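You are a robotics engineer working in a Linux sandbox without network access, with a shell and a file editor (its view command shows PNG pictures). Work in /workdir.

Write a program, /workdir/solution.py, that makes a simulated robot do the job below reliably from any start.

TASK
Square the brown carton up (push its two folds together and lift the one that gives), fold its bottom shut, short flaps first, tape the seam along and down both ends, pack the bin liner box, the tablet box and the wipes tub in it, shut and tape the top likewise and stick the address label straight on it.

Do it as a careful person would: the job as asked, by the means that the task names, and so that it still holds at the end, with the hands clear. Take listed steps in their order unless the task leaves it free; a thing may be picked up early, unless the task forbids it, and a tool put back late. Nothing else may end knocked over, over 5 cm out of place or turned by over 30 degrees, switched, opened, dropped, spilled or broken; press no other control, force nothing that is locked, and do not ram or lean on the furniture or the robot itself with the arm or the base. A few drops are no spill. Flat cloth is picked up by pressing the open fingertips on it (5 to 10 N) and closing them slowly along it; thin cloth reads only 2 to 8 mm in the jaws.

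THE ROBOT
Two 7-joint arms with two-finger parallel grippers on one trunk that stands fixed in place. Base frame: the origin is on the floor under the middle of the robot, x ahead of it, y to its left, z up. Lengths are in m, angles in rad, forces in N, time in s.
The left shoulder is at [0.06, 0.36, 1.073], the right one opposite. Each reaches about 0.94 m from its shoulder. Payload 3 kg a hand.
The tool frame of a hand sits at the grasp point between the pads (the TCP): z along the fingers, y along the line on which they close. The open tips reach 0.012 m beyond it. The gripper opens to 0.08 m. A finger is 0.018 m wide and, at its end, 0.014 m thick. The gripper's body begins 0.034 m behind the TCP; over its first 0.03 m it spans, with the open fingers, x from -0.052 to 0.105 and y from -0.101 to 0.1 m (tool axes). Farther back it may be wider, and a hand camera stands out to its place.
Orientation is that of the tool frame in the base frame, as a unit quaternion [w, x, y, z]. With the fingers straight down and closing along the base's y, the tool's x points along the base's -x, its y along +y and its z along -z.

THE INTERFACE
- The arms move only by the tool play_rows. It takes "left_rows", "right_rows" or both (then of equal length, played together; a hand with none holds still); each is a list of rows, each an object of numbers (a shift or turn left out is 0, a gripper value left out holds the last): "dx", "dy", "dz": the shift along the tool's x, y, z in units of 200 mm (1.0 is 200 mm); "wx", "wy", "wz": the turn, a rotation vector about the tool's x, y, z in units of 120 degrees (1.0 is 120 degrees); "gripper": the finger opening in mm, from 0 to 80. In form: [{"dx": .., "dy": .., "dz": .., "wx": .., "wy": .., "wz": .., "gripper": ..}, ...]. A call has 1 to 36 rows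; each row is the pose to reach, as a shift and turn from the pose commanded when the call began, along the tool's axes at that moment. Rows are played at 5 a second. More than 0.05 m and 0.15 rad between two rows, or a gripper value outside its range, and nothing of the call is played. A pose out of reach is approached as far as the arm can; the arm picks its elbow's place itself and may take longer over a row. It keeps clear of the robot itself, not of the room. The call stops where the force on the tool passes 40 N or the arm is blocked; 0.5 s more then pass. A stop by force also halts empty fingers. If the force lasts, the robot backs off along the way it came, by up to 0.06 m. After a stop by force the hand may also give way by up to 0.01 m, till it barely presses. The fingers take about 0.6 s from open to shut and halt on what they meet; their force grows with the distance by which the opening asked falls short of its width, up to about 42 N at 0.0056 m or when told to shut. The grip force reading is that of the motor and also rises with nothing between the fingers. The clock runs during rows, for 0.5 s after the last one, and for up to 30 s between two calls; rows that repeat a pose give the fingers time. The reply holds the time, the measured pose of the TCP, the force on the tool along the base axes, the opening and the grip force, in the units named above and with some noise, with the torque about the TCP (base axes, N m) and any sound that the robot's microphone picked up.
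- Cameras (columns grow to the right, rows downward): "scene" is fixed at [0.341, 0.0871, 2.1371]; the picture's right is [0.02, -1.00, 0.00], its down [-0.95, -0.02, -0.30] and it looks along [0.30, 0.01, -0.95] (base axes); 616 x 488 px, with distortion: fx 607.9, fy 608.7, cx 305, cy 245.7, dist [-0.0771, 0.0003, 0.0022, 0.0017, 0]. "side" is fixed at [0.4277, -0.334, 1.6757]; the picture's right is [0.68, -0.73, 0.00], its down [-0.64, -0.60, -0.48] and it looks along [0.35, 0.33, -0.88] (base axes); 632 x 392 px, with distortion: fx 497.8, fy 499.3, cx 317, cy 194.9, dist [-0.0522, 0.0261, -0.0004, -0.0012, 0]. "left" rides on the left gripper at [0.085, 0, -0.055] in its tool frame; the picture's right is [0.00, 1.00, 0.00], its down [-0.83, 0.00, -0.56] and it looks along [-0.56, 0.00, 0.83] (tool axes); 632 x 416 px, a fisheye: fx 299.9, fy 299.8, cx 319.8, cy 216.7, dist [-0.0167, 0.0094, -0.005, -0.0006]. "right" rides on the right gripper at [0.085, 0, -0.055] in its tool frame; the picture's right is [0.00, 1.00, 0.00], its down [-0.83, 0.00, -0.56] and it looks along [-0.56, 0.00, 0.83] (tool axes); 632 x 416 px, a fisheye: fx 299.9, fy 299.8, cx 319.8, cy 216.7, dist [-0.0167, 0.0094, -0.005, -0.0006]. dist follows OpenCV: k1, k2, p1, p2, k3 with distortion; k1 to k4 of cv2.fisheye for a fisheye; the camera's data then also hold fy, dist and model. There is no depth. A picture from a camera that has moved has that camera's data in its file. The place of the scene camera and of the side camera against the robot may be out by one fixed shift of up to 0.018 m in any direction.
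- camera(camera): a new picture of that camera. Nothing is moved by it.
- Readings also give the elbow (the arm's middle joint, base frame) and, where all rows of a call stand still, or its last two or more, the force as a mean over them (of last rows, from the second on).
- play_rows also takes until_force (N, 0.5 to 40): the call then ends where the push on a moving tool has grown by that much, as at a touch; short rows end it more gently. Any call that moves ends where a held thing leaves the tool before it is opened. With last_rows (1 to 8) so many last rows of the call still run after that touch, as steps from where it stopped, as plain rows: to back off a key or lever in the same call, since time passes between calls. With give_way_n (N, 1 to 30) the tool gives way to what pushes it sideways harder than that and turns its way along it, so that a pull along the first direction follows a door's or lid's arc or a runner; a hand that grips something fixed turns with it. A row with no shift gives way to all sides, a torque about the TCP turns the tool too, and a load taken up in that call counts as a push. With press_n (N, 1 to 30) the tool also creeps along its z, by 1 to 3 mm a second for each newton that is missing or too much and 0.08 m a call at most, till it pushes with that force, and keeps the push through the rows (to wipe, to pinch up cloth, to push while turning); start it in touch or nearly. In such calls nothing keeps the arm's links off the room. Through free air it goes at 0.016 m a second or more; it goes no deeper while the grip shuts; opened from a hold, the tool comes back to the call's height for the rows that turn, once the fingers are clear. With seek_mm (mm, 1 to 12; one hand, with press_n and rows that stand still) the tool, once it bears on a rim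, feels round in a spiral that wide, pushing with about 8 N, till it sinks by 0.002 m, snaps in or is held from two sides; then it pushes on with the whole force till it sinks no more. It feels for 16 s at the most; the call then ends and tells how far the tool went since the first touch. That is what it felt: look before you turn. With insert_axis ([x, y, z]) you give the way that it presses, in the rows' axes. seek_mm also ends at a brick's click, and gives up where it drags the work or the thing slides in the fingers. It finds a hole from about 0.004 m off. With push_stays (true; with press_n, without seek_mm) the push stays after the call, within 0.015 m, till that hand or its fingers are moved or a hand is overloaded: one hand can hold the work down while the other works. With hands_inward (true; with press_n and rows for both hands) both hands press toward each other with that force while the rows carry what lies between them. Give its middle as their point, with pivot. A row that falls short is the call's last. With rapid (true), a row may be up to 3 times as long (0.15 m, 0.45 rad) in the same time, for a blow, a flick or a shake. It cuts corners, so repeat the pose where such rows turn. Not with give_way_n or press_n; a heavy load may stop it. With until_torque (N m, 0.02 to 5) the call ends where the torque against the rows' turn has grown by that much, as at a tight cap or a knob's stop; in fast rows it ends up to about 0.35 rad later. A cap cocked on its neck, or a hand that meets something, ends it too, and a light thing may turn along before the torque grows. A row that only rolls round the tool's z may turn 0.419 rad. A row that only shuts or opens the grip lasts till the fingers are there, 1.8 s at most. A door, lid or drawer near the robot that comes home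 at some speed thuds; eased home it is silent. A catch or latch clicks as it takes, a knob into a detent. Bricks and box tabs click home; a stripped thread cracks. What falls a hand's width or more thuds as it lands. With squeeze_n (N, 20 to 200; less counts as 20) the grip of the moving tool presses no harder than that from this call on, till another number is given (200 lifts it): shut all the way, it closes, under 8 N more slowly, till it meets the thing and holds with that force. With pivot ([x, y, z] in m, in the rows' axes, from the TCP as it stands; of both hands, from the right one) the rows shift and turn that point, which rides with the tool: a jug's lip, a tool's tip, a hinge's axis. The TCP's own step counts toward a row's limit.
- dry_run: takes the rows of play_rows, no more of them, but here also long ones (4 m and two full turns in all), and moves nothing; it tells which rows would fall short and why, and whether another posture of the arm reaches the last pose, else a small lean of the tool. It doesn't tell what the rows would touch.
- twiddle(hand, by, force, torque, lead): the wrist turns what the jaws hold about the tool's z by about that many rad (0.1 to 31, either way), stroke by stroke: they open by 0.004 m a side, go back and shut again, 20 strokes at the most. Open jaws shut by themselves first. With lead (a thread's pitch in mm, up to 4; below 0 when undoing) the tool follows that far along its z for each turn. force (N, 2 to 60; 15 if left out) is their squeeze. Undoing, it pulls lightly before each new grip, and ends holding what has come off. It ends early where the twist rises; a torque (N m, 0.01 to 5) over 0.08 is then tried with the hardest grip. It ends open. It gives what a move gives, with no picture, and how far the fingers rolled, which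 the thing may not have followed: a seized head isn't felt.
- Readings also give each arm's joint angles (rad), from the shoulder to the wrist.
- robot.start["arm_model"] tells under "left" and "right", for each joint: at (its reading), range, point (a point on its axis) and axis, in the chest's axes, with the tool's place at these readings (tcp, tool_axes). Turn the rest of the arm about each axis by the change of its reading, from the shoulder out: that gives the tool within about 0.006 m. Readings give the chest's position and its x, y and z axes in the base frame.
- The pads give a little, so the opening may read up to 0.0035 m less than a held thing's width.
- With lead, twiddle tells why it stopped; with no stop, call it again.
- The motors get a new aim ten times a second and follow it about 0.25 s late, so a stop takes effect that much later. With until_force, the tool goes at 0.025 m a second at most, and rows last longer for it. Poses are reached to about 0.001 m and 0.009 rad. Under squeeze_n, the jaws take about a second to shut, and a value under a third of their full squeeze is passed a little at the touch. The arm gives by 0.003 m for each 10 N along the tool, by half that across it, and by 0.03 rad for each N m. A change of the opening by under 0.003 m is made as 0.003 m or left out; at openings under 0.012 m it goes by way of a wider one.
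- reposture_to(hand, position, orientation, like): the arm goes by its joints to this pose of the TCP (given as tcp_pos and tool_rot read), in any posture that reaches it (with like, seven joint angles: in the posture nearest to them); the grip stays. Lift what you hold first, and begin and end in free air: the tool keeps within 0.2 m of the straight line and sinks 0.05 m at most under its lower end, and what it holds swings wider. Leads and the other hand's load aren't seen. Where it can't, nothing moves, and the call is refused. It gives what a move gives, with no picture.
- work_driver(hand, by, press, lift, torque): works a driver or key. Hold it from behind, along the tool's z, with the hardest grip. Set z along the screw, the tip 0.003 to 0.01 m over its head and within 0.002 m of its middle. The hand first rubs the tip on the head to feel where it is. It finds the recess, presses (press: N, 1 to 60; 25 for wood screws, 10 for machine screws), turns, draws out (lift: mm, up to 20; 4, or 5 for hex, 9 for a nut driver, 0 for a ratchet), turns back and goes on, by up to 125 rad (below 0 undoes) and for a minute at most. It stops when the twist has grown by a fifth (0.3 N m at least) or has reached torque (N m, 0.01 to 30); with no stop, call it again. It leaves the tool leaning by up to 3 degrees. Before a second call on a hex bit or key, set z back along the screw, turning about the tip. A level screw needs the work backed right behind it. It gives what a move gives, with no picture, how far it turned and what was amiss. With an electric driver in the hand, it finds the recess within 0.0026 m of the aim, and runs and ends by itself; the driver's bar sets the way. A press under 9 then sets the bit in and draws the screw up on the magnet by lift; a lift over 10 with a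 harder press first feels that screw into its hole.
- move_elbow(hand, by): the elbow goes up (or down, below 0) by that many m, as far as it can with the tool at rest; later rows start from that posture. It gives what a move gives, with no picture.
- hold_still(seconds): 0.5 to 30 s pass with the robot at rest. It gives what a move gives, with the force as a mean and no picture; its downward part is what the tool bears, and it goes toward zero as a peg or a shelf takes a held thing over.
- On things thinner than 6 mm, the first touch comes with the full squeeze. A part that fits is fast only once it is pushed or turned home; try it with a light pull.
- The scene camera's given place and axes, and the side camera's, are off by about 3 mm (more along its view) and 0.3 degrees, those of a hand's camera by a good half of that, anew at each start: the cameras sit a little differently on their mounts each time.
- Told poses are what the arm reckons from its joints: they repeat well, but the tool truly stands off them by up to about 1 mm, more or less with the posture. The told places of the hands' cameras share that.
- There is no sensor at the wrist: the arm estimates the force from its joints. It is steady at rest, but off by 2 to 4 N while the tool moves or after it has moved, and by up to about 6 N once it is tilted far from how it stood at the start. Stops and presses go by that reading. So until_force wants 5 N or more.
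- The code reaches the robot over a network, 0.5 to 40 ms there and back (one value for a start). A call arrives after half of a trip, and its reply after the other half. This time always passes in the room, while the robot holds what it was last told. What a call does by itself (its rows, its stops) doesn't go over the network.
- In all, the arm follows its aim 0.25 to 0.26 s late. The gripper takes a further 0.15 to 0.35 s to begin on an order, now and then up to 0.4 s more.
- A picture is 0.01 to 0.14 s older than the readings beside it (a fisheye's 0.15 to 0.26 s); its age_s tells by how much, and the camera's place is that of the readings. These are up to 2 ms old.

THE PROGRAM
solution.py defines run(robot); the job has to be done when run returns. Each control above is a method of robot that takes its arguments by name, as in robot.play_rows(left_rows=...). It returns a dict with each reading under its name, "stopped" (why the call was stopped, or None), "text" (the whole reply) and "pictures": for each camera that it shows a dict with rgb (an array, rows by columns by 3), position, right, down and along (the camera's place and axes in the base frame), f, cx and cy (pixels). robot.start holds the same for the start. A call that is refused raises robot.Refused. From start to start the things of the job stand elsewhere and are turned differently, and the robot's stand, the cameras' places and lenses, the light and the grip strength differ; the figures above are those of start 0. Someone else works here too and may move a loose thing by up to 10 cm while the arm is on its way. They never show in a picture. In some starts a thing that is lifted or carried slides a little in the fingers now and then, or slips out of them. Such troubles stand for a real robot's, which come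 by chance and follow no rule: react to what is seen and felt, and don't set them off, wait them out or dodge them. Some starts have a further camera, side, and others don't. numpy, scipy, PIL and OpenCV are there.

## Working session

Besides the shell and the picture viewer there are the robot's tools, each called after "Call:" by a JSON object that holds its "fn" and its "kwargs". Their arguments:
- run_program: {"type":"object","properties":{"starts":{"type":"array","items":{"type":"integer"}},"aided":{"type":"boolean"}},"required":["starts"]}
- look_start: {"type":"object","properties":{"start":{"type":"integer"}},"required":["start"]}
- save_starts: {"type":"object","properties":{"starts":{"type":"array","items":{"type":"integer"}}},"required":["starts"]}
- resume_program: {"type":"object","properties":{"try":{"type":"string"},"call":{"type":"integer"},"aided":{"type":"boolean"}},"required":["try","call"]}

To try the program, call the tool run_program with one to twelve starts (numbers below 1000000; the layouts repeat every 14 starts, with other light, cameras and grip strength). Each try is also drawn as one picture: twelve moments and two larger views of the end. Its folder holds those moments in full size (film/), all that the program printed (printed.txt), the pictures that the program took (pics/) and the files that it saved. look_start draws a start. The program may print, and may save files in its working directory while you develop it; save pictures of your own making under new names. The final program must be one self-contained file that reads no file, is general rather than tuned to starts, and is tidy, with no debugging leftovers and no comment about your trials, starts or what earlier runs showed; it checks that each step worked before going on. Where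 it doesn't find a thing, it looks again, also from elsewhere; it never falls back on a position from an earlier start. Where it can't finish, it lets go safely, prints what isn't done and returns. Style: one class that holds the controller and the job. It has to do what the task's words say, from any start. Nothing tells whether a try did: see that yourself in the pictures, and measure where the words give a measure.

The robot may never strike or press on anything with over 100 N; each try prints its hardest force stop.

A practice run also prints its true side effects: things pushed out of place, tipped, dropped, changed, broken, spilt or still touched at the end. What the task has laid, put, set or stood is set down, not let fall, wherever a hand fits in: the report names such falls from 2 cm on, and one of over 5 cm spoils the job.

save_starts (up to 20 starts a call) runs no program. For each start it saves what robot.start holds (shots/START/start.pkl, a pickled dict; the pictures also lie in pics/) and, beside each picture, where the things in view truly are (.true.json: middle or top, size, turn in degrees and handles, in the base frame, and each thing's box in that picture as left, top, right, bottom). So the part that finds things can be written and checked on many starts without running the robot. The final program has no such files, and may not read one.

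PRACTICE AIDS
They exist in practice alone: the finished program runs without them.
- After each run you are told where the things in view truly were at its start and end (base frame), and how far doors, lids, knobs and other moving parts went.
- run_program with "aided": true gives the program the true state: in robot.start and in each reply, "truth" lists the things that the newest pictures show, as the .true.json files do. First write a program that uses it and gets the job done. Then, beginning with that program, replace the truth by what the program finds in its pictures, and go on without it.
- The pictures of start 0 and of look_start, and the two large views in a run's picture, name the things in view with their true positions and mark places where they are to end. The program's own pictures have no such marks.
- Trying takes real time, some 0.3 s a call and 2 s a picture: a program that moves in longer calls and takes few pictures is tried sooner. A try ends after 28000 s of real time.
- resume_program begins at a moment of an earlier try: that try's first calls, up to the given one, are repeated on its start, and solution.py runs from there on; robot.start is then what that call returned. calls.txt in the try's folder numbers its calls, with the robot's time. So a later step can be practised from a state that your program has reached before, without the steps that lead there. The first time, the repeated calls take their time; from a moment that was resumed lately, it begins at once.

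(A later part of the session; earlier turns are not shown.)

```bash
cd /workdir; ls runs/076_start68 | grep -v pkl | head; ls runs/076_start68/film 2>/dev/null; cat dev/p/a_head.py
```

```text
calls.txt
film
film.png
log.txt
pics
printed.txt
solution.py
00_0s.png
01_32s.png
02_61s.png
03_92s.png
04_152s.png
05_197s.png
06_270s.png
07_347s.png
08_435s.png
09_548s.png
10_690s.png
11_841s.png
"""Square, tape, pack, shut and label a carton with two arms and their hand cameras.

Lengths are in metres and angles in degrees. A pose is a pair (position, axes) in the base frame.
A place on the table is an array (x, y, yaw, ...); that of a loose thing goes on with its length, width and height.
"""
import itertools

import cv2
import numpy as np
from scipy.spatial.transform import Rotation

LEFT, RIGHT = "left", "right"
SIDE = {LEFT: 1, RIGHT: -1}
X, Y, UP = np.eye(3)
DOWN = np.diag([-1.0, 1.0, -1.0])
TABLE = 0.75
BENCH_X = 0.66

# The carton, measured between its creases.
LENGTH, WIDTH, WALL, FLAP, CARD = 0.22, 0.15, 0.101, 0.076, 0.0035
HALF_LENGTH, HALF_WIDTH, HALF_TUBE = LENGTH / 2 + CARD, WIDTH / 2 + CARD, WALL / 2 + FLAP

# Colours as (hue, tolerance of the hue, least saturation).
COLOURS = {"brown": (32, 12, 0.21), "amber": (32, 12, 0.57), "red": (0, 14, 0.4),
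           "green": (135, 30, 0.33), "blue": (215, 22, 0.36), "yellow": (52, 9, 0.42)}
LINER, TABLET, TUB, LABEL, GUN = "bin liner box", "tablet box", "wipes tub", "address label", "tape gun"
# Length, width and height of each thing: as it should stand, then as it may lie after a fall.
SIZES = {LINER: [(0.105, 0.045, 0.045), (0.045, 0.045, 0.105)],
         TUB: [(0.048, 0.048, 0.071), (0.044, 0.044, 0.071), (0.061, 0.046, 0.046)],
         TABLET: [(0.075, 0.042, 0.05), (0.075, 0.05, 0.042), (0.05, 0.042, 0.075)],
         LABEL: [(0.114, 0.076, 0.075)], GUN: [(0.307, 0.125, 0.058)]}
# How each is packed: how far left, the lean of the hand, and slots to try, each how far near and how much tilted.
PACKING = {LINER: (-0.012, 24, np.array([(0.061, 32)])),
           TABLET: (-0.028, 28, np.array([(-0.012, -5), (0.061, 32), (-0.061, -32)])),
           TUB: (0.039, 0, np.array([(0, 0), (-0.061, -28), (0.061, 28)]))}
# The tape gun in its own axes (ahead, left, up, from the handle's middle), and how the hand takes it.
ROLLER, ROLL, GUN_HOLD = np.array([(0.235, -0.034, 0.001), (0.126, 0.025, 0.0), (0.058, 0.001, 0.0)])
TONES = {LINER: "green", TABLET: "blue", TUB: "tub", LABEL: "label", GUN: "red"}


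def unit(v):
    return np.asarray(v, float) / np.linalg.norm(v)


def sin(degrees):
    return np.sin(np.radians(degrees))


def cos(degrees):
    return np.cos(np.radians(degrees))


def heading(yaw):
    return np.array([cos(yaw), sin(yaw), 0.0])


def wrap(degrees, period=360):
    return (degrees + period / 2) % period - period / 2


def spot(place, z=TABLE):
    return np.array([place[0], place[1], z])


def turn(axis, degrees):
    return Rotation.from_rotvec(np.asarray(axis) * np.radians(degrees)).as_matrix()


def facing(z, x):
    """Axes with the given z and with x as near to the given one as it can be."""
    z = unit(z)
    x = unit(x - z * np.dot(x, z))
    return np.column_stack([x, np.cross(z, x), z])


def shifted(pose, by):
    return pose[0] + by, pose[1]


def split(hand, axes):
    """Axes as a lean from straight down and a twist within the range of that hand's wrist."""
    _, _, z, w = Rotation.from_matrix(axes @ DOWN).as_quat()
    twist = SIDE[hand] * (110 - (110 - SIDE[hand] * np.degrees(2 * np.arctan2(z, w))) % 360)
    lean = Rotation.from_matrix(axes @ DOWN @ turn(UP, -twist)).as_rotvec(degrees=True)
    return np.array([lean[0], lean[1], twist])


def join(angles):
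    return Rotation.from_rotvec([angles[0], angles[1], 0], degrees=True).as_matrix() @ turn(UP, angles[2]) @ DOWN


def block(centre, *edges):
    """The corners of the solid that these three edges span."""
    return centre + np.array(list(itertools.product((-0.5, 0.5), repeat=3))) @ np.array(edges)


def drum(foot, radius, height):
    ring = foot + radius * np.array([heading(a) for a in range(0, 360, 12)])
    return np.vstack([ring, ring + UP * height])


def thing_shape(name, place):
    """The convex solids that show the colour of a thing."""
    ahead, left = heading(place[2]), heading(place[2] + 90)
    if name == GUN:
        return [block(spot(place, 0.779) + ahead * 0.005, ahead * 0.13, left * 0.022, UP * 0.03),
                drum(spot(place, 0.808) + ahead * 0.126 + left * 0.025, 0.035, 0.001)]
    length, width, height = place[3:]
    if name == TUB and length > height:
        return [spot(place, TABLE + 0.023) + drum(-UP * length / 2, 0.023, length) @ facing(ahead, left).T]
    if name == TUB:
        return [np.vstack([drum(spot(place), 0.022, 0), drum(spot(place, TABLE + height - 0.01), width / 2, 0.01)])]
    if name == LABEL:
        return [block(spot(place, TABLE + height), ahead * length, left * width, UP * 0.0004)]
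    return [block(spot(place, TABLE + height / 2), ahead * length, left * width, UP * height)]


def gun_frame(place):
    """The origin and axes of the gun lying anyhow; place holds that origin and a rotation vector."""
    return place[:3], Rotation.from_rotvec(place[3:], degrees=True).as_matrix()


def gun_shape(place):
    """The gun's handle, roll and roller."""
    origin, axes = gun_frame(place)
    parts = [block(X * 0.005, X * 0.13, Y * 0.021, UP * 0.029), drum(ROLL - UP * 0.025, 0.053, 0.053),
             drum(ROLLER - UP * 0.025, 0.012, 0.048)]
    return [origin + part @ axes.T for part in parts]


def handle_shape(hold, pose):
    """The gun's handle in a hand; hold is where the hand is along and above it, its pitch, and two sideways errors."""
    axes = pose[1] @ DOWN @ turn(Y, -hold[2]) @ turn(UP, hold[4])
    middle = pose[0] + axes @ (0.0105 - hold[0], hold[3], -hold[1])
    sizes = ((0.124, 0.022, 0.021), (0.124, 0.016, 0.029), (0.13, 0.016, 0.021))
    return [np.vstack([block(middle, *(axes * size).T) for size in sizes])]


def tube_shape(place):
    """The lying carton; place holds its middle, the way to the fold that gives and how far it is opened."""
    across, axis = heading(place[2]), heading(place[2] + 90)
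    rise, face = across * cos(place[3]) + UP * sin(place[3]), across * sin(place[3]) - UP * cos(place[3])
    middle = spot(place, TABLE + CARD) + UP * WIDTH / 2 * sin(place[3])
    solids = []
    for side in (1, -1):
        for way, span, out, offset, reach in ((across, LENGTH, UP, rise * WIDTH, HALF_TUBE),
                                              (rise, WIDTH, face, across * LENGTH, HALF_TUBE - 0.004)):
            centre = middle + side * (offset + out * CARD) / 2
            solids += [block(centre, way * span, axis * WALL, out * CARD),
                       block(centre, way * (span - 0.006), axis * 2 * reach, out * CARD)]
    return solids


def carton_shape(place, top):
    """The standing carton; place holds its middle, yaw and shear and how far four flaps are folded in."""
    ahead, left = heading(place[2]), heading(place[2] + 90 + place[3])
    solids = [block(spot(place, (TABLE + top) / 2), ahead * 2 * HALF_LENGTH, left * 2 * HALF_WIDTH, UP * (top - TABLE))]
    flaps = [(left, WIDTH, ahead * 0.214, 0), (-left, WIDTH, ahead * 0.214, 0),
             (ahead, LENGTH, left * 0.144, 0.004), (-ahead, LENGTH, left * 0.144, 0.004)]
    for (out, span, crease, sunk), angle in zip(flaps, place[4:]):
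        leaf, face = UP * cos(angle) - out * sin(angle), UP * sin(angle) + out * cos(angle)
        hinge = spot(place, top - sunk) + out * (span + CARD) / 2
        solids.append(block(hinge + leaf * FLAP / 2, crease, leaf * FLAP, face * CARD))
    return solids


def rays(picture, pixels):
    """Directions in the base frame that these pixels of a fisheye picture look along."""
    offset = (np.asarray(pixels, float) - (picture["cx"], picture["cy"])) / (picture["f"], picture["fy"])
    radius = angle = np.hypot(*offset.T) + 1e-9
    for _ in range(5):
        angle = radius / np.polyval([*picture["dist"][::-1], 1], angle ** 2)
    local = np.column_stack([offset * (np.sin(angle) / radius)[:, None], np.cos(angle)])
    return local @ picture["axes"]


def pixels_of(picture, points):
    local = (points - picture["position"]) @ picture["axes"].T
    radius = np.hypot(*local[:, :2].T) + 1e-9
    angle = np.arctan2(radius, local[:, 2])
    scale = angle * np.polyval([*picture["dist"][::-1], 1], angle ** 2) / radius
    return local[:, :2] * scale[:, None] * (picture["f"], picture["fy"]) + (picture["cx"], picture["cy"])


def ground(picture, pixels, z):
    """Where these pixels meet the level plane at height z."""
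    direction = rays(picture, pixels)
    return picture["position"] + direction * ((z - picture["position"][2]) / np.minimum(direction[:, 2:], -1e-6))


def develop(picture):
    """Add white-balanced colours to a picture, and the part that the hand itself doesn't hide."""
    rgb = cv2.GaussianBlur(picture["rgb"].astype(np.float32), (0, 0), 0.7) + 1
    level = rgb.mean(2, keepdims=True)
    grey = (level[..., 0] > 0.7 * np.percentile(level, 60)) & (np.abs(rgb / level - 1).max(2) < 0.15)
    rows, columns = np.indices(grey.shape)
    below, aside = rows - picture["cy"], np.abs(columns - picture["cx"])
    free = (np.hypot(below, aside) < 300) & (below < 170) & ((below < 62) | (aside < 88)) & (rows > 1)
    hsv = cv2.cvtColor(rgb / np.median(rgb[grey], 0), cv2.COLOR_RGB2HSV)
    axes = np.array([picture["right"], picture["down"], picture["along"]])
    return {**picture, "axes": axes, "hsv": hsv, "free": free}


def remounted(picture, mount):
    """The picture with its camera turned and shifted on its mount."""
    return {**picture, "position": picture["position"] + mount[3:] @ picture["axes"],
            "axes": Rotation.from_rotvec(mount[:3], degrees=True).as_matrix() @ picture["axes"]}


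def filled(mask, least=30):
    """The convex hulls of the larger patches of a mask."""
    result = np.zeros(mask.shape, np.uint8)
    for contour in cv2.findContours(mask.astype(np.uint8), cv2.RETR_EXTERNAL, cv2.CHAIN_APPROX_SIMPLE)[0]:
        if cv2.contourArea(contour) > least:
            cv2.fillConvexPoly(result, cv2.convexHull(contour), 1)
    return result > 0


def paint(picture, colour):
    """The mask of a colour. The label is what is pale on the dark feeder, the tub what is yellow and the lid beside it."""
    hue, saturation, value = cv2.split(picture["hsv"])
    pale = (saturation < 0.15) & (value > 0.5)
    if colour == "pale":
        return pale
    if colour == "label":
        rows, columns = np.nonzero(picture["free"] & (value < 0.62) & (saturation < 0.55))
        over = on_table(ground(picture, np.column_stack([columns, rows]), TABLE), 0.05)
        dark = np.zeros(hue.shape, bool)
        dark[rows[over], columns[over]] = True
        return filled(dark, 1200) & pale & (value > 0.8)
    if colour == "tub":
        side = filled(paint(picture, "yellow"))
        distance = cv2.distanceTransform(np.uint8(~side), cv2.DIST_L2, 3)
        near, around = (pale & (distance < reach) for reach in (30, 90))
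        if not near.any():
            return side
        tub = cv2.erode(np.uint8(side | (near & (value > 0.95 * np.percentile(value[near], 95)))), np.ones((3, 3)))
        rest = cv2.erode(np.uint8(~side & (~pale | (distance > 130) | (value < np.median(value[around])))), np.ones((7, 7)))
        return filled(cv2.watershed(cv2.GaussianBlur(picture["rgb"], (0, 0), 0.7), np.int32(2 * tub + rest)) == 2)
    middle, tolerance, least = COLOURS[colour]
    least += 0.28 * np.maximum(0.9 - value, 0) * (colour in ("brown", "amber"))
    return (np.abs(wrap(hue - middle)) < tolerance) & (saturation > least) & (value > 0.16)


def sample(picture, points):
    """Hue, saturation and value where these points show."""
    pixels = np.float32(pixels_of(picture, np.array(points)))
    return cv2.remap(picture["hsv"], pixels[None], None, cv2.INTER_LINEAR)[0].T


def on_table(points, margin=0.0):
    return np.all(np.abs(points[:, :2] - (0.92, -0.095)) < np.array([0.38, 0.655]) - margin, axis=1)


def patches(picture, mask, z):
    """The middles of the largest patches of a mask that lie over the table, if they are at height z."""
    _, _, stats, middles = cv2.connectedComponentsWithStats((mask & picture["free"]).astype(np.uint8))
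    order = [i for i in np.argsort(-stats[:, cv2.CC_STAT_AREA]) if i and stats[i, cv2.CC_STAT_AREA] > 60]
    points = ground(picture, middles[order].reshape(-1, 2), z)
    return points[on_table(points)][:2]


def miss(picture, directions, solids):
    """By how many pixels each direction misses the solids; below zero inside their outline."""
    least = np.ones(len(directions))
    for corners in solids:
        seen = corners - picture["position"]
        local = seen @ facing(seen.mean(0), picture["axes"][0])
        ring = seen[cv2.convexHull((local[:, :2] / local[:, 2:]).astype(np.float32), returnPoints=False)[:, 0]]
        normals = np.cross(ring, np.roll(ring, 1, 0))
        normals /= np.linalg.norm(normals, axis=1, keepdims=True) + 1e-12
        least = np.minimum(least, (directions @ normals.T).max(1))
    return least * picture["f"]


def match(pictures, masks, shape, guesses, spread, reach=25):
    """Fit the outline of shape(place, picture) to the masks. Gives the best place and its score, up to 1."""
    views = []
    for picture, mask in zip(pictures, masks):
        contours = cv2.findContours(mask.astype(np.uint8), cv2.RETR_EXTERNAL, cv2.CHAIN_APPROX_NONE)[0]
        contours = [c for c in contours if len(c) > 24]
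        solid = cv2.drawContours(np.zeros(mask.shape, np.uint8), contours, -1, 1, cv2.FILLED)
        edge = np.vstack([np.zeros((0, 2), int)] + [c[::2, 0] for c in contours])
        grid = np.argwhere(picture["free"][::3, ::3])[:, ::-1] * 3
        views.append((picture, rays(picture, edge[picture["free"][edge[:, 1], edge[:, 0]]]),
                      rays(picture, grid), solid[grid[:, 1], grid[:, 0]]))

    def errors(place, margin, near):
        return np.concatenate([miss(p, edge, shape(place, p)) for p, edge in near]) + 0.5 + 0.3 * margin

    def refine(guess):
        near = [(p, edge[np.abs(miss(p, edge, shape(guess, p))) < 60]) for p, edge, _, _ in views]
        change, nudges = np.zeros(len(guess) + 1), np.eye(len(guess) + 1)
        for scale in np.geomspace(reach, 1.2, 16):
            error, *nudged = [errors(guess + c[:-1] * spread, c[-1], near) for c in (change, *(change + 0.01 * nudges))]
            slopes = (np.array(nudged) - error) / 0.01
            weighted = slopes * 0.1 / (1 + (error / scale) ** 2) ** 2
            change -= np.linalg.solve(weighted @ slopes.T + nudges, weighted @ error + change)
        return guess + change[:-1] * spread

    def score(place):
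        gaps = np.concatenate([miss(p, grid, shape(place, p)) for p, _, grid, _ in views])
        shown = np.concatenate([view[3] for view in views])
        inner, outer = shown[(gaps < -1.5) & (gaps > -8)], shown[(gaps > 1.5) & (gaps < 8)]
        return inner.mean() - outer.mean() if min(len(inner), len(outer)) > 15 else 0.0

    places = [refine(guess) for guess in np.array(guesses, float)]
    return max([(None, 0.0)] + [(place, score(place)) for place in places], key=lambda result: result[1])


def match_gun(pictures):
    """Try the gun in every attitude wherever red shows in several pictures, and fit the likeliest."""
    def votes(colour, points):
        count = 0
        for picture, shares in zip(pictures, blurred[colour]):
            columns, rows = pixels_of(picture, points.reshape(-1, 3)).astype(int).T
            count += shares[rows.clip(0, shares.shape[0] - 1), columns.clip(0, shares.shape[1] - 1)]
        return count.reshape(points.shape[:-1]) * (points[..., 2] > TABLE - 0.01)

    masks = {colour: [paint(picture, colour) & picture["free"] for picture in pictures] for colour in ("red", "amber")}
    blurred = {colour: [cv2.GaussianBlur(np.float32(mask), (0, 0), 4) for mask in masks[colour]] for colour in masks}
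    middles = [point for z in np.arange(0.76, 1.02, 0.015) for p, red in zip(pictures, masks["red"]) for point in patches(p, red, z)]
    middles = np.unique(np.round(np.reshape(middles, (-1, 3)), 2), axis=0)
    turns = Rotation.from_euler("xyz", list(itertools.product(range(0, 360, 30), range(-80, 81, 16), range(0, 360, 12))), degrees=True)
    handle, rim = (part @ turns.inv().as_matrix() for part in (np.outer(np.linspace(-0.055, 0.055, 5), X),
                                                               np.vstack([drum(ROLL, 0.044, 0)[:30:6], ROLLER])))
    guesses = []
    for middle in middles[np.argsort(-votes("red", middles))[:40]]:
        worth = votes("red", middle + handle).mean(1) + votes("amber", middle + rim).mean(1)
        guesses += [(worth[i], *middle, *turns[i].as_rotvec(degrees=True)) for i in np.argsort(-worth)[:3]]
    return match(pictures, [red | amber for red, amber in zip(*masks.values())], lambda place, _: gun_shape(place),
                 [guess[1:] for guess in sorted(guesses)[-12:]], np.array([0.02] * 3 + [15] * 3))


def lattice(*limits):
    return np.array(list(itertools.product(*(np.linspace(a, b, int((b - a) / 0.012) + 2) for a, b in limits))))


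BODY = np.vstack([lattice((-0.021, 0.021), (-0.101, 0.101), (-0.05, -0.034)),
                  lattice((-0.03, 0.03), (-0.101, 0.101), (-0.105, -0.055)),
                  lattice((-0.052, -0.028), (-0.016, 0.016), (-0.078, -0.045)),
                  lattice((0.07, 0.105), (-0.012, 0.012), (-0.08, -0.048)),
                  *(drum(-UP * z, 0.046, -0.02) for z in (0.11, 0.15, 0.19))])
FINGER = np.vstack([lattice((-0.009, 0.009), (0, 0.014), (-0.01, 0.012)),
                    lattice((-0.009, 0.009), (0, 0.026), (-0.034, -0.016))])


def hand_points(pose, opening):
    finger = FINGER + Y * opening / 2
    return pose[0] + np.vstack([BODY, finger, finger * (1, -1, 1)]) @ pose[1].T


def footprints(name, place):
    """Upright boxes (middle, yaw, half length, half width, height) that hold a thing."""
    if name == GUN:
        parts = [(0.005, 0, 0.066, 0.012, 0.045), (0.126, 0.025, 0.05, 0.05, 0.06), (0.2, -0.01, 0.05, 0.04, 0.06)]
    elif name == LABEL:
        parts = [(0.015, 0, 0.073, 0.06, 0.078)]
    else:
        parts = [(0, 0, place[3] / 2, place[4] / 2, place[5])]
    return [(spot(place) + heading(place[2]) * u + heading(place[2] + 90) * v, place[2], *rest) for u, v, *rest in parts]


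def room(points, boxes):
    """The least distance of the points from the boxes; below zero if one is inside."""
    least = 1.0
    for middle, yaw, half_length, half_width, height in boxes:
        local = (points - middle) @ turn(UP, yaw)
        beyond = np.column_stack([np.abs(local[:, :2]), local[:, 2]]) - (half_length, half_width, height)
        least = min(least, (np.linalg.norm(np.maximum(beyond, 0), axis=1) + np.minimum(beyond.max(1), 0)).min())
    return least


def stretch(hand, pose):
    """How far the wrist is from the shoulder: the arm is straight at 0.72. Gives 1 if the wrist can't turn so far."""
    wrist = pose[0] - 0.21 * pose[1][:, 2] - (0.06, 0.36 * SIDE[hand], 1.073)
    roll = SIDE[hand] * (split(hand, pose[1])[2] - np.degrees(np.arctan2(wrist[1], wrist[0])))
    local = wrist @ pose[1]
    return np.hypot(np.hypot(*local[:2]) - 0.088, local[2]) if -210 < roll < 110 else 1.0


def lifted(hand, pose, height):
    """The pose raised to that height, or as far towards it as the arm reaches."""
    poses = [shifted(pose, UP * rise) for rise in np.linspace(max(height - pose[0][2], 0), 0, 10)]
    return next((pose for pose in poses if stretch(hand, pose) < 0.718), poses[0])


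def leaning(out, degrees, camera=1):
    """Axes of a hand that leans towards out, with its camera on that side or, at -1, on the other."""
    return facing(-UP * cos(degrees) - out * sin(degrees), camera * (out * cos(degrees) - UP * sin(degrees)))


def held_at(point, axes, part):
    """The pose that brings a part of the hand, given in the tool's axes, to a point."""
    return point - axes @ part, axes


def touching(point, normal, axes):
    """The pose that sets the foremost corners of the shut fingertips on a point of a face."""
    corners = np.array([(x, y, 0.012) for x in (-0.009, 0.009) for y in (-0.014, 0.014)])
    depth = corners @ axes.T @ normal
    return held_at(point, axes, corners[depth < depth.min() + 1e-4].mean(0))


def backstop_pose(fold, across, lean, height=None):
    """The open fingertips stand against the fold of the lying carton that doesn't give."""
    height = 0.002 + 0.018 * sin(lean) if height is None else height
    return held_at(fold + UP * height, leaning(-across, lean, -1), (0.009, 0, 0.012))


def hook_pose(fold, across, angle, inset=0.0):
    """One open finger hooks the fold that gives, with the carton opened by this angle."""
    ahead = np.cross(UP, across) * -np.sign(across[1])
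    lean, radius = np.interp(angle, (6, 25), (18, 26)), WIDTH - inset
    along, back = ahead * sin(lean) - UP * cos(lean), -ahead * cos(lean) - UP * sin(lean)
    x, outward = back * cos(28) - across * sin(28), across * cos(28) + back * sin(28)
    reach = LENGTH + radius * cos(angle) + CARD * sin(angle) * (angle < 90)
    height = radius * sin(angle) + np.interp(angle, (15, 40), (0.01, 0.007)) - 0.08 * sin(28) * sin(lean)
    return fold + across * reach + UP * height - x * 0.009 - outward * 0.04 - along * 0.012, facing(along, x)


def clasp_poses(middle, axis, half_span, pitch, lean):
    """The fingertips of both hands face each other along the axis, pitched about it."""
    return {hand: held_at(middle + axis * side * half_span, turn(axis, pitch) @ leaning(axis * side, lean), (-0.009, 0, 0.012))
            for hand, side in SIDE.items()}


def grasp_pose(place, grip):
    """A grip is (twist against the thing, lean, sideways tilt, shift along the thing, depth below its top)."""
    twist, lean, tilt, shift, depth = grip
    along = heading(place[2] + twist)
    return spot(place, TABLE + place[5] - depth) + along * shift, turn(along, tilt) @ leaning(along, lean, -1)


def grip_width(place, grip):
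    return place[3 if grip[0] % 180 == 90 else 4]


def is_tipped(name, place):
    return abs(place[5] - SIZES[name][0][2]) > 0.015


def righted(place, grip):
    """The place and grip of a thing after a quarter turn about the line that the jaws close on."""
    twist, lean, tilt, shift, depth = grip
    return np.r_[place[:2], place[2] + twist, place[:2:-1]], (0, lean - 90, tilt, depth - place[5] / 2, place[3] / 2 - shift)


def gun_grips(home):
    """Ways to take a fallen gun: the hand's pose in the gun's axes, the opening, a cost, and where to set it down.

    Lying flat it goes straight home; upside down it is stood on its edge; from its edge it is tipped flat.
    Where the wrist can't turn so far, the gun is first taken the other way round and laid in a better direction.
    """
    level = turn(UP, home[2])
    for tilt, flip in itertools.product(range(-30, 31, 10), (0, 180)):
        yield (X * 0.05, turn(X, tilt + flip) @ turn(UP, 180) @ DOWN), 0.045, 12 + (tilt / 6) ** 2, (np.array([0.7, -0.39, 0.779]), turn(UP, 130) @ DOWN)
    for pitch, tilt, along in itertools.product((-15, 0, 15), range(-30, 31, 10), (0.055, 0.025)):
        axes, cost = turn(Y, pitch) @ DOWN, abs(pitch) / 20 + (tilt / 12) ** 2 + (along < 0.04)
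        yield (X * along, turn(X, tilt) @ axes), 0.045, cost, (spot(home, 0.779) + level[:, 0] * along, level @ axes)
        if along < 0.04:
            yield (X * along, turn(X, tilt + 180) @ axes), 0.045, cost, (np.array([0.64, -0.38, 0.895]), facing(heading(40), UP + heading(130) * 0.9))
    for yaw, tilt, side in itertools.product(range(0, 360, 10), (-12, 0, 12), (1, -1)):
        axes = turn(UP, yaw) @ turn(X, tilt + 90 * side) @ DOWN
        yield (ROLL - axes[:, 2] * 0.028, axes), 0.08, (tilt / 8) ** 2, (np.array([0.74, -0.42, 0.83]), turn(X, 45 * side) @ DOWN)


def label_pose(tips, ahead, pitch):
    return held_at(tips, facing(ahead * cos(pitch) - UP * sin(pitch), np.cross(UP, ahead)), (0, 0, 0.012))


def tries(trouble, count=3):
    """Count attempts; a loop over them that isn't left early ends in this trouble."""
    yield from range(count)
    raise RuntimeError(trouble)
```

View /workdir/runs/076_start68/film.png

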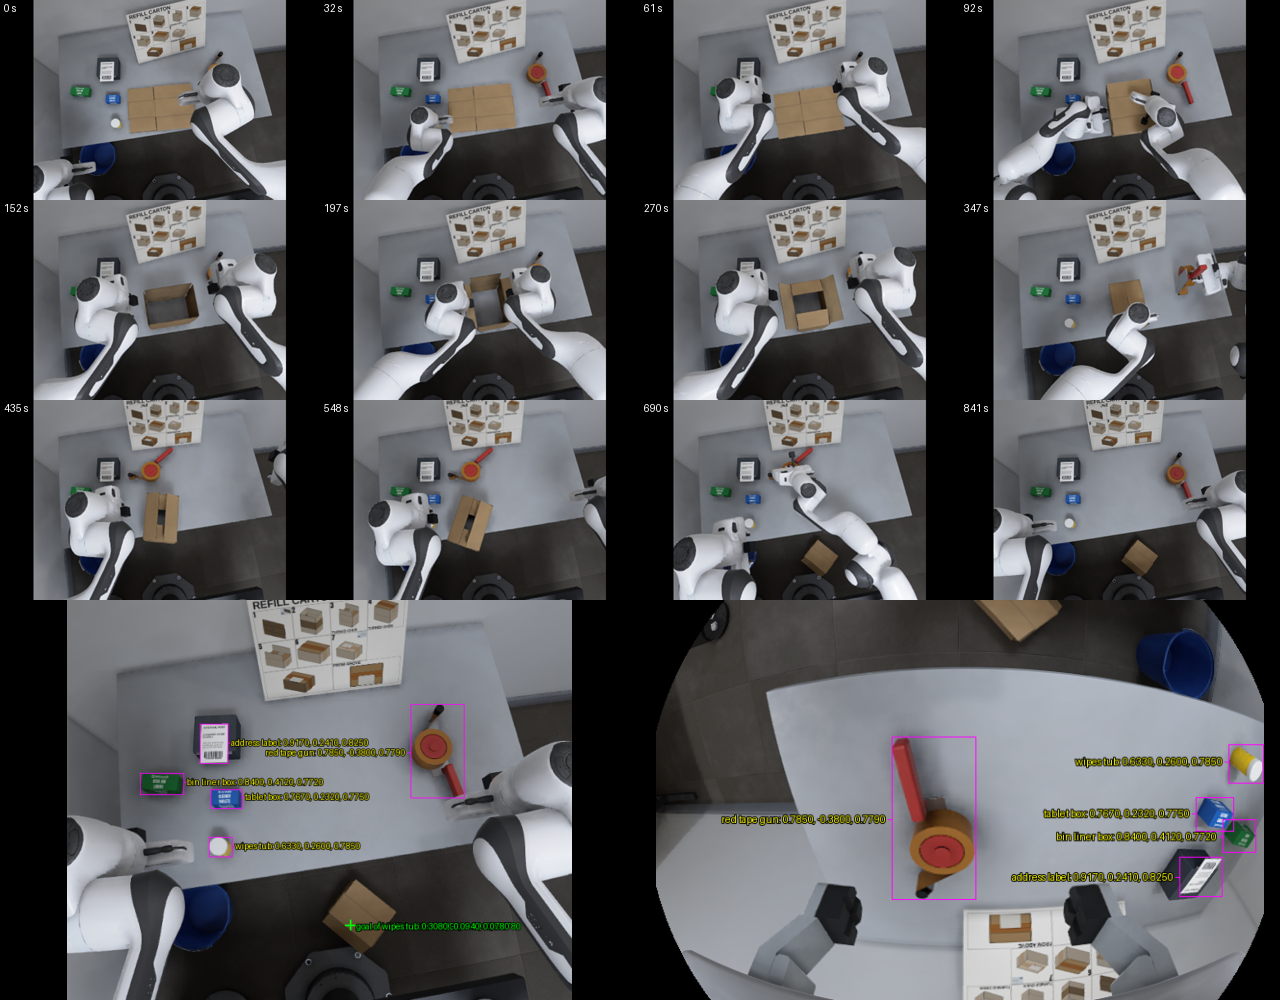

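```bash
cd /workdir/dev; cat p/e_flaps.py
```

```text
    # The flaps

    @property
    def left(self):
        return heading(self.carton[2] + 90)

    @property
    def near(self):
        return -heading(self.carton[2])

    def on(self, left, near, up):
        """A point counted from the middle of the standing carton's rim."""
        return spot(self.carton, self.top + up) + self.left * left + self.near * near

    def on_long_flap(self, side, angle, radius, face, axes, gap=0.0):
        """The pose that touches the outer (face 1) or inner (face -1) face of a long flap folded in by this angle."""
        out = self.left * side
        normal = face * (out * cos(angle) + UP * sin(angle))
        point = self.on(side * (WIDTH + CARD) / 2, 0, 0) + (UP * cos(angle) - out * sin(angle)) * radius
        return touching(point + normal * (CARD / 2 + gap), normal, axes)

    def spread_long_flaps(self):
        """Bend both long flaps outward, out of the way of the short ones and of the goods, and take out any shear."""
        def both(angle, slide, gap=0.0):
            return {hand: shifted(self.on_long_flap(side, angle, 0.051, -1, leaning(self.left * side, 8), gap), self.near * side * slide)
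                    for hand, side in SIDE.items()}

        for _ in tries("the long flaps don't stay open", 4):
            self.find_standing((0, -42), (0,), front=True)
            if max(self.carton[4:6]) < -28:
                return
            start, slide = min(max(self.carton[4:6]), 2), -0.09 * sin(self.carton[3]) * (self.top > TABLE + WIDTH)
            self.travel(both(start, 0, 0.012), {LEFT: 0, RIGHT: 0})
            self.play_both([both(angle, 0) for angle in np.linspace(start, -77, 12)] + [both(-77, slide * t) for t in (0.3, 0.6, 1)])
            self.wait(8)
            self.play_both([both(angle, slide) for angle in np.linspace(-68, -28, 4)])

    def crease_pose(self, end, angle, rise=0.0):
        """The shut fingertips bear on the free edge of the near (end 1) or far (end -1) short flap.

        They stand askew to the edge, so that it can't slip in between them.
        """
        lean, sunk = (np.interp(angle, (25, 60), limits) for limits in ((26, 16), (0.008, 0.005)))
        height = FLAP * cos(angle) + CARD / 2 * sin(angle) + 0.014 * np.tan(np.radians(max(angle - 90, 0))) - sunk
        edge = self.on(-0.012, end * ((LENGTH + CARD) / 2 - FLAP * sin(angle)), height + rise)
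        return held_at(edge, leaning(heading(-104), lean, -1), (-0.009, 0, 0.012))

    def fold_short_flaps(self):
        for _ in tries("the short flaps don't stay down", 6):
            self.find_standing((-42,), (62, 0))
            if min(self.carton[6:8]) > 40:
                return
            end, start = (-1, self.carton[6]) if self.carton[6] <= 40 else (1, self.carton[7])
            self.travel({RIGHT: self.crease_pose(end, start, 0.01), LEFT: shifted(self.aim[LEFT], self.left * 0.1)},
                        {RIGHT: 0}, over=self.top + FLAP + 0.05)
            self.play({RIGHT: [self.crease_pose(end, angle) for angle in np.r_[start, start, np.linspace(start, 108, 22)]]})
            self.wait(8)
            self.play({RIGHT: [self.crease_pose(end, angle) for angle in np.linspace(100, 50, 5)]})

    def push_pose(self, hand, angle, gap=0.0):
        if hand == LEFT:
            axes = leaning(self.left, np.interp(angle, (-30, 60, 90), (75, 70, 52)))
            return self.on_long_flap(1, angle, np.interp(angle, (-15, 40), (0.071, 0.055)), 1, axes, gap)
        return self.on_long_flap(-1, angle, 0.058, 1, leaning(-self.left, np.interp(angle, (-40, 20), (60, 42)), -1), gap)

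    def fold_long_flaps(self):
        """Hold both short flaps flat with the right hand, fold the left long flap on them, then the right one."""
        def hold(height):
            return held_at(self.on(-0.02, 0, height), leaning(-self.left, 28, -1), (-0.009, 0, 0.012))

        def push(hand, first, last, count):
            self.play({hand: [self.push_pose(hand, angle) for angle in np.linspace(first, last, count)]})

        def outside(hand):
            return shifted(self.push_pose(hand, -40, 0.02), self.left * SIDE[hand] * 0.035)

        self.find_standing((-42, 52), (62,))
        self.travel({LEFT: outside(LEFT), RIGHT: hold(0.045)}, {LEFT: 0, RIGHT: 0.08})
        self.play({LEFT: [self.push_pose(LEFT, -40, 0.012)], RIGHT: [hold(-0.011)]}, step=0.008)
        push(LEFT, -40, 70, 25)
        position, axes = shifted(self.aim[RIGHT], UP * 0.02)
        self.play({RIGHT: [(position, axes), (position - axes[:, 2] * 0.09, axes)]}, step=0.035)
        push(LEFT, 75, 94, 5)
        self.travel({RIGHT: outside(RIGHT)}, {RIGHT: 0}, over=self.top + FLAP + 0.04)
        self.play({RIGHT: [self.push_pose(RIGHT, -40, 0.012)]}, step=0.02)
        push(RIGHT, -40, 92, 20)
        self.wait(8)
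        self.play({hand: [self.push_pose(hand, angle) for angle in np.linspace(86, 40, 6)] for hand in SIDE})
        self.play({hand: [shifted(self.aim[hand], UP * 0.07 + self.left * side * 0.08)] for hand, side in SIDE.items()})
        self.find_standing((52, -30), (90,))
        if min(self.carton[4:6]) < 35:
            raise RuntimeError("the long flaps don't stay down")
```

```bash
cd /workdir/runs; for r in $(ls -d 0[5-7][0-9]_start* | tail -120); do [ -f $r/log.txt ] || continue; awk -v r=$r '/=== stage/{st=$3} /left the tool/ && />>/ {print r, "stage", st, prev; want=1} /GUN at/ && want {print "      ", $0; want=0} /\|[lr] /{prev=$3; for(i=4;i<=NF;i++) if($i=="|r"){prev=prev" "$(i+1)" "$(i+2)" "$(i+3)}}' $r/log.txt; done | cut -c1-110 | grep -E "stage (8|15) |GUN" | tail -60; ls -d 0[67][0-9]_start* | wc -l
```

```text
050_start35 stage 15 lay_strip:1062<tape:1104 [713 -312 1168]
056_start43 stage 8 lay_strip:1076<tape:1117 [833 -89 1059]
056_start45 stage 8 take_gun:1044<lay_strip:1071 [799 -456 993]
056_start46 stage 8 put_gun_back:1051<lay_strip:1094 [714 -357 1000]
061_start46 stage 8 put_gun_back:1158<lay_strip:1201 [721 -364 810]
          GUN at [694 -323 779] u [0.60 -0.80 -0.02] v [0.80 0.60 -0.00] w [0.02 -0.02 1.00]
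064_start10 stage 8 take_gun:1156<lay_strip:1194 [740 -380 945]
          GUN at [664 -281 780] u [0.19 -0.98 -0.02] v [0.98 0.19 -0.03] w [0.04 -0.01 1.00]
064_start11 stage 15 take_gun:1156<lay_strip:1194 [740 -380 906]
          GUN at [742 -298 779] u [-0.15 -0.99 -0.04] v [0.99 -0.15 0.01] w [-0.02 -0.03 1.00]
          GUN at [935 -425 770] u [-1.00 0.03 0.02] v [0.04 0.99 0.11] w [-0.02 0.11 -0.99]
071_start7 stage 15 take_gun:1212<lay_strip:1250 [741 -380 918]
          GUN at [721 -291 779] u [0.05 -1.00 -0.04] v [1.00 0.05 0.01] w [-0.01 -0.04 1.00]
071_start7 stage 15 take_gun:1212<lay_strip:1250 [743 -391 810]
          GUN at [698 -362 779] u [0.76 -0.65 -0.01] v [0.65 0.76 -0.02] w [0.02 0.00 1.00]
071_start7 stage 15 take_gun:1212<lay_strip:1250 [741 -389 810]
          GUN at [702 -353 780] u [0.67 -0.74 -0.02] v [0.74 0.67 -0.00] w [0.02 -0.01 1.00]
074_start51 stage 8 put_gun_back:1231<lay_strip:1286 [741 -380 817]
          GUN at [675 -315 779] u [0.31 -0.95 -0.02] v [0.95 0.31 -0.02] w [0.03 -0.01 1.00]
074_start56 stage 8 take_gun:1222<lay_strip:1261 [740 -381 812]
          GUN at [722 -326 778] u [0.29 -0.96 -0.02] v [0.96 0.29 0.02] w [-0.01 -0.03 1.00]
074_start59 stage 8 take_gun:1222<lay_strip:1261 [784 -444 810]
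          GUN at [745 -487 777] u [0.84 0.54 -0.02] v [-0.53 0.82 0.20] w [0.13 -0.16 0.98]
074_start59 stage 8 take_gun:1222<lay_strip:1261 [741 -380 971]
          GUN at [711 -222 778] u [-0.59 -0.80 -0.04] v [0.80 -0.59 -0.03] w [-0.00 -0.05 1.00]
074_start60 stage 8 put_gun_back:1231<lay_strip:1286 [728 -370 810]
          GUN at [728 -327 778] u [0.24 -0.97 -0.03] v [0.97 0.24 0.02] w [-0.02 -0.04 1.00]
076_start64 stage 15 take_gun:1225<lay_strip:1264 [773 -377 810]
          GUN at [727 -368 778] u [0.98 -0.22 -0.01] v [0.22 0.98 0.01] w [0.01 -0.01 1.00]
076_start64 stage 15 put_gun_back:1234<lay_strip:1289 [756 -379 809]
          GUN at [719 -334 779] u [0.14 -0.99 -0.04] v [0.99 0.13 0.04] w [-0.03 -0.05 1.00]
076_start67 stage 8 take_gun:1225<lay_strip:1264 [730 -395 810]
          GUN at [678 -371 778] u [0.89 -0.45 -0.02] v [0.45 0.89 -0.01] w [0.02 0.00 1.00]
076_start68 stage 8 run_roller:1240<lay_strip:1280 [688 -51 1117]
          GUN at [983 -91 777] u [-0.54 0.84 -0.03] v [-0.83 -0.53 0.14] w [0.10 0.10 0.99]
54
```

```bash
cd /workdir/dev; cat p/d_square.py
```

```text
    # Squaring and turning the carton

    def clear_bench(self):
        """Choose where to work, clear of the tape gun, and move the goods that are in the way there."""
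        across = -Y * np.sign(sin(-self.carton[2]))
        middle = spot((BENCH_X, 0))
        fold = middle - across * (LENGTH + WIDTH) / 2
        poses = [backstop_pose(fold - across * 0.008, across, 2), backstop_pose(fold + across * 0.065, across, 58, 0.0238),
                 hook_pose(fold + across * 0.008, across, 2), hook_pose(fold + across * 0.08, across, 20),
                 *clasp_poses(middle + UP * 0.052, Y, HALF_WIDTH + 0.025, -35, 46).values()]
        swept = np.vstack([hand_points(pose, 0.08) for pose in poses]
                          + [middle + lattice((-HALF_TUBE, HALF_TUBE), (-0.185, 0.185), (0, 0))])

        def lack(name, y):
            return max(0.012 - room(swept + Y * y, footprints(name, self.places[name])), 0)

        def cost(y):
            return 1000 * lack(GUN, y) + sum(lack(name, y) > 0 for name in PACKING) + 25 * abs(y + 0.06)

        self.bench = min(np.arange(-0.11, 0.001, 0.005), key=cost)
        for name in (TUB, TABLET, LINER):
            if lack(name, self.bench) > 0:
                self.move_aside(name)

    def drag_to_bench(self):
        """Slide the flat carton under the fingertips of one hand till it lies straight at the bench."""
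        for attempt in tries("the flat carton can't be slid into place", 6):
            self.find_tube(2)
            offset, twist = spot((BENCH_X - 0.005, self.bench)) - spot(self.carton), wrap(90 - self.carton[2], 180)
            if np.linalg.norm(offset) < 0.006 + 0.001 * attempt and abs(twist) < 2 + 0.5 * attempt:
                return
            twist += np.clip(twist, -2, 2) * (np.linalg.norm(offset) < 0.02)
            hand, other = (LEFT, RIGHT) if self.carton[1] + offset[1] / 2 > -0.02 else (RIGHT, LEFT)
            axes = turn(UP, -twist) @ DOWN
            lever = turn(UP, -twist) @ (-0.03, 0.05 * SIDE[hand], 0)
            start = spot(self.carton, TABLE + 0.034) + lever
            self.travel({hand: (start, axes), other: shifted(self.aim[other], Y * SIDE[other] * 0.12)})
            self.nudge(hand, -UP * 0.02, step=0.003, until_force=6)
            start = spot(start, self.aim[hand][0][2])
            way = [(start + offset * t + turn(UP, twist * t) @ lever - lever, turn(UP, twist * t) @ axes) for t in (0.35, 0.7, 1.07)]
            self.play({hand: way}, step=0.012, swing=4, press_n=5)
            self.nudge(hand, UP * 0.06)

    def lift_fold(self, back, hook, fold, across, start):
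        """Push the two folds together, raise the one that gives and carry the carton a little way with it."""
        def both(stop_at, hook_at, angle):
            climb = np.interp(angle, (24, 60), (0, 0.004)) * (UP + across * cos(angle) / sin(angle))
            return {back: backstop_pose(fold + across * stop_at + climb, across, np.interp(angle, (24, 72), (2, 46))),
                    hook: hook_pose(fold + across * hook_at, across, angle)}

        self.travel({hand: shifted(pose, UP * 0.02) for hand, pose in both(-0.008, 0.008, start).items()}, {back: 0.04, hook: 0.08})
        self.play_both([both(-0.008, 0.008, start)], step=0.01)
        rest, closed, wanted = self.force(hook) - self.force(back), 0.0, np.interp(start, (6, 18, 30), (28, 6, 1))
        for _ in tries("the folds can't be pushed together", 8):
            self.play_both([both(closed, -closed, start)] * 2)
            push = (self.force(hook) - self.force(back) - rest) @ across / 2
            if push > wanted:
                break
            closed += np.clip((wanted + 3 - push) * 0.0005, 0.001, 0.008)

        def stroke(angle, shift):
            inward = closed + 0.0005 * (min(np.interp(angle, (6, 18, 30), (push, 9, 2)), push) - push)
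            return both(shift + inward, shift - inward, angle)

        carry = (spot((0, self.bench)) - spot((0, fold[1]))) @ across - 0.105
        self.play_both([stroke(angle, carry * np.interp(angle, (34, 64), (0, 1))) for angle in np.r_[3, 4.5, 6:74:2] if angle > start])
        self.play_both([stroke(angle, carry) for angle in range(70, 22, -4)] + [both(carry - 0.006, carry + 0.002, 20)])
        return fold + across * carry

    def push_over(self, back, hook, fold, across, start):
        """Bend the walls well past square and hold them there, so that they spring back to square."""
        def both(angle):
            reach = min(((height - CARD) * cos(angle) - CARD) / sin(angle) + behind for height, behind in ((0.0085, 0.0095), (0.0238, 0)))
            return {back: backstop_pose(fold + across * (0.001 + reach), across, 58, 0.0238),
                    hook: hook_pose(fold, across, angle, np.interp(angle, (20, 60, 86, 100, 120), (0, 0.001, 0.009, 0.008, 0.001)))}

        self.settle({back: [backstop_pose(fold - across * 0.015, across, 2), backstop_pose(fold - across * 0.012, across, 58, 0.0238)]},
                    step=0.01, swing=7)
        self.play_both([both(start)], step=0.008)
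        self.play_both([both(angle) for angle in np.arange(start, 87, 3)])
        self.play({back: [shifted(self.aim[back], UP * up - across * out) for up, out in ((0.005, 0.02), (0.16, 0.04))]}, step=0.035)
        self.play({hook: [both(angle)[hook] for angle in np.linspace(90, 134, 12)]})
        self.wait(25)
        self.play({hook: [hook_pose(fold, across, angle) for angle in np.linspace(130, 100, 10)]
                   + [hook_pose(fold + across * 0.01 * i, across, 100, -0.003 * i) for i in range(1, 8)]})

    def square(self):
        for _ in tries("the carton doesn't stay square", 4):
            self.find_tube(90, 2, 20, 45, 70)
            if abs(self.carton[3] - 90) < 8:
                return
            if self.carton[3] < 6:
                self.drag_to_bench()
            across, angle = heading(self.carton[2]), self.carton[3]
            back, hook = (LEFT, RIGHT) if across[1] < 0 else (RIGHT, LEFT)
            fold = spot(self.carton) - across * (LENGTH + WIDTH * cos(angle)) / 2
            if angle < 30:
                fold, angle = self.lift_fold(back, hook, fold, across, angle), 20
            else:
                self.travel({back: backstop_pose(fold - across * 0.015, across, 2),
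                             hook: hook_pose(fold + across * 0.012, across, angle)}, {back: 0.04, hook: 0.08})
            self.push_over(back, hook, fold, across, min(angle, 84))
            self.carton[:2], self.top = (fold + across * LENGTH / 2)[:2], TABLE + WIDTH + 2 * CARD

    def roll(self, yaw, half_span, lean, half, grip, way, goal):
        """Take the carton between both hands and roll it a quarter turn onto the goal.

        It rolls away from the robot if way is 1, towards it if way is -1, and only slides if way is 0.
        The hands face each other along yaw. half holds half the carton's depth and height before the roll,
        grip where the hands take it: ahead of its middle and above the table.
        """
        def clasp(share, gap, rise=0.0, pitch=None):
            axis, angle = heading(yaw + (90 - yaw) * share), way * 90 * share
            height = TABLE + rise * abs(way) + half @ (abs(sin(angle)), cos(angle))
            middle = spot(self.carton[:2] + (goal - self.carton[:2]) * share, height)
            middle += turn(axis, angle) @ (np.cross(axis, UP) * grip[0] + UP * (grip[1] - half[1]))
            return clasp_poses(middle, axis, half_span + gap, 10 + angle - 45 * way if pitch is None else pitch, lean)

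        half, goal = np.array(half), np.array(goal)
        if self.aim[LEFT][0][2] > self.top + 0.1:
            self.travel(clasp(0, 0.025), {LEFT: 0.05, RIGHT: 0.05}, over=self.top + 0.12)
        else:
            self.settle({hand: [clasp(0, 0.025, pitch=pitch)[hand] for pitch in range(-35, 56, 15)] for hand in SIDE}, step=0.025)
        rest = self.force(LEFT) - self.force(RIGHT)
        self.play_both([clasp(0, -0.005)], step=0.008)
        if (self.force(LEFT) - self.force(RIGHT) - rest) @ heading(yaw) / 2 < 4:
            raise RuntimeError("the carton isn't between the hands")
        self.play_both([clasp(0, -0.005, 0.01)] + [clasp(share, -0.005, 0.02) for share in np.linspace(0, 1, 17)])
        self.play_both([clasp(1, -0.005, 0.001)], step=0.006)
        self.play_both([clasp(1, 0.025)], step=0.008)
        self.carton[:2] = goal

    def slide_to_bench(self):
        """Bring the shut carton back to the bench if it has wandered off."""
        goal = (BENCH_X, self.bench)
        for _ in tries("the carton can't be slid into place"):
            self.find_standing((52, 90), (90,))
            if np.linalg.norm(self.carton[:2] - goal) < 0.022 and abs(self.carton[2]) < 6:
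                return
            self.roll(self.carton[2] + 90, HALF_WIDTH, 46, (0, 0), (0, self.top - TABLE - 0.04), 0, goal)
            self.carton[2] = 0

    def swing_to_bench(self):
        """Carry the open carton by a long flap till it stands at the bench with its seam pointing ahead."""
        def pinch(place, rise):
            return spot(place, self.top + 0.066 + rise) - heading(place[2] + 90) * (WIDTH + CARD) / 2, turn(UP, place[2]) @ DOWN

        goal = np.array([BENCH_X, self.bench, 0])
        for _ in tries("the carton can't be set straight", 4):
            self.find_standing((0,), (0,))
            start = np.r_[self.carton[:2], wrap(self.carton[2] + 45, 180) - 45]
            if np.linalg.norm((start - goal)[:2]) < 0.012 and abs(start[2]) < 4:
                self.carton[2] = start[2]
                return
            self.travel({RIGHT: pinch(start, 0.05), LEFT: shifted(self.aim[LEFT], Y * 0.15)}, {RIGHT: 0.04})
            self.play({RIGHT: [pinch(start, 0)]}, step=0.02)
            if self.jaws(RIGHT, 0) > 0.0005:
                self.play({RIGHT: [pinch(start + (goal - start) * share, 0.02) for share in np.linspace(0, 1, 16)]}, step=0.01)
                self.play({RIGHT: [pinch(goal, 0)]}, step=0.005)
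                self.carton[:3] = goal
            self.jaws(RIGHT, 0.03)

    def stand_bottom_up(self):
        self.find_tube(90)
        way = -np.sign(sin(self.carton[2]))
        self.roll(wrap(self.carton[2] - 90, 180) + 90, HALF_LENGTH, 42, (HALF_TUBE, HALF_WIDTH), (0, 0.11), way, (BENCH_X - 0.012, self.bench))
        self.carton, self.top = np.r_[self.carton[:2], -90, 0], TABLE + WALL + FLAP - 0.0005

    def stand_upright(self):
        self.find_standing((90,), (90,))
        half, goal = (self.top - TABLE + CARD / 2) / 2, (BENCH_X, self.bench)
        self.roll(self.carton[2] + 90, HALF_WIDTH, 46, (HALF_LENGTH, half), (0, 0.125), -1, goal)
        self.roll(90, HALF_WIDTH, 46, (half, HALF_LENGTH), (-0.021, HALF_LENGTH), -1, goal)
        self.carton, self.top = np.r_[goal, 0, -self.carton[3]], TABLE + WALL + 0.0015
```

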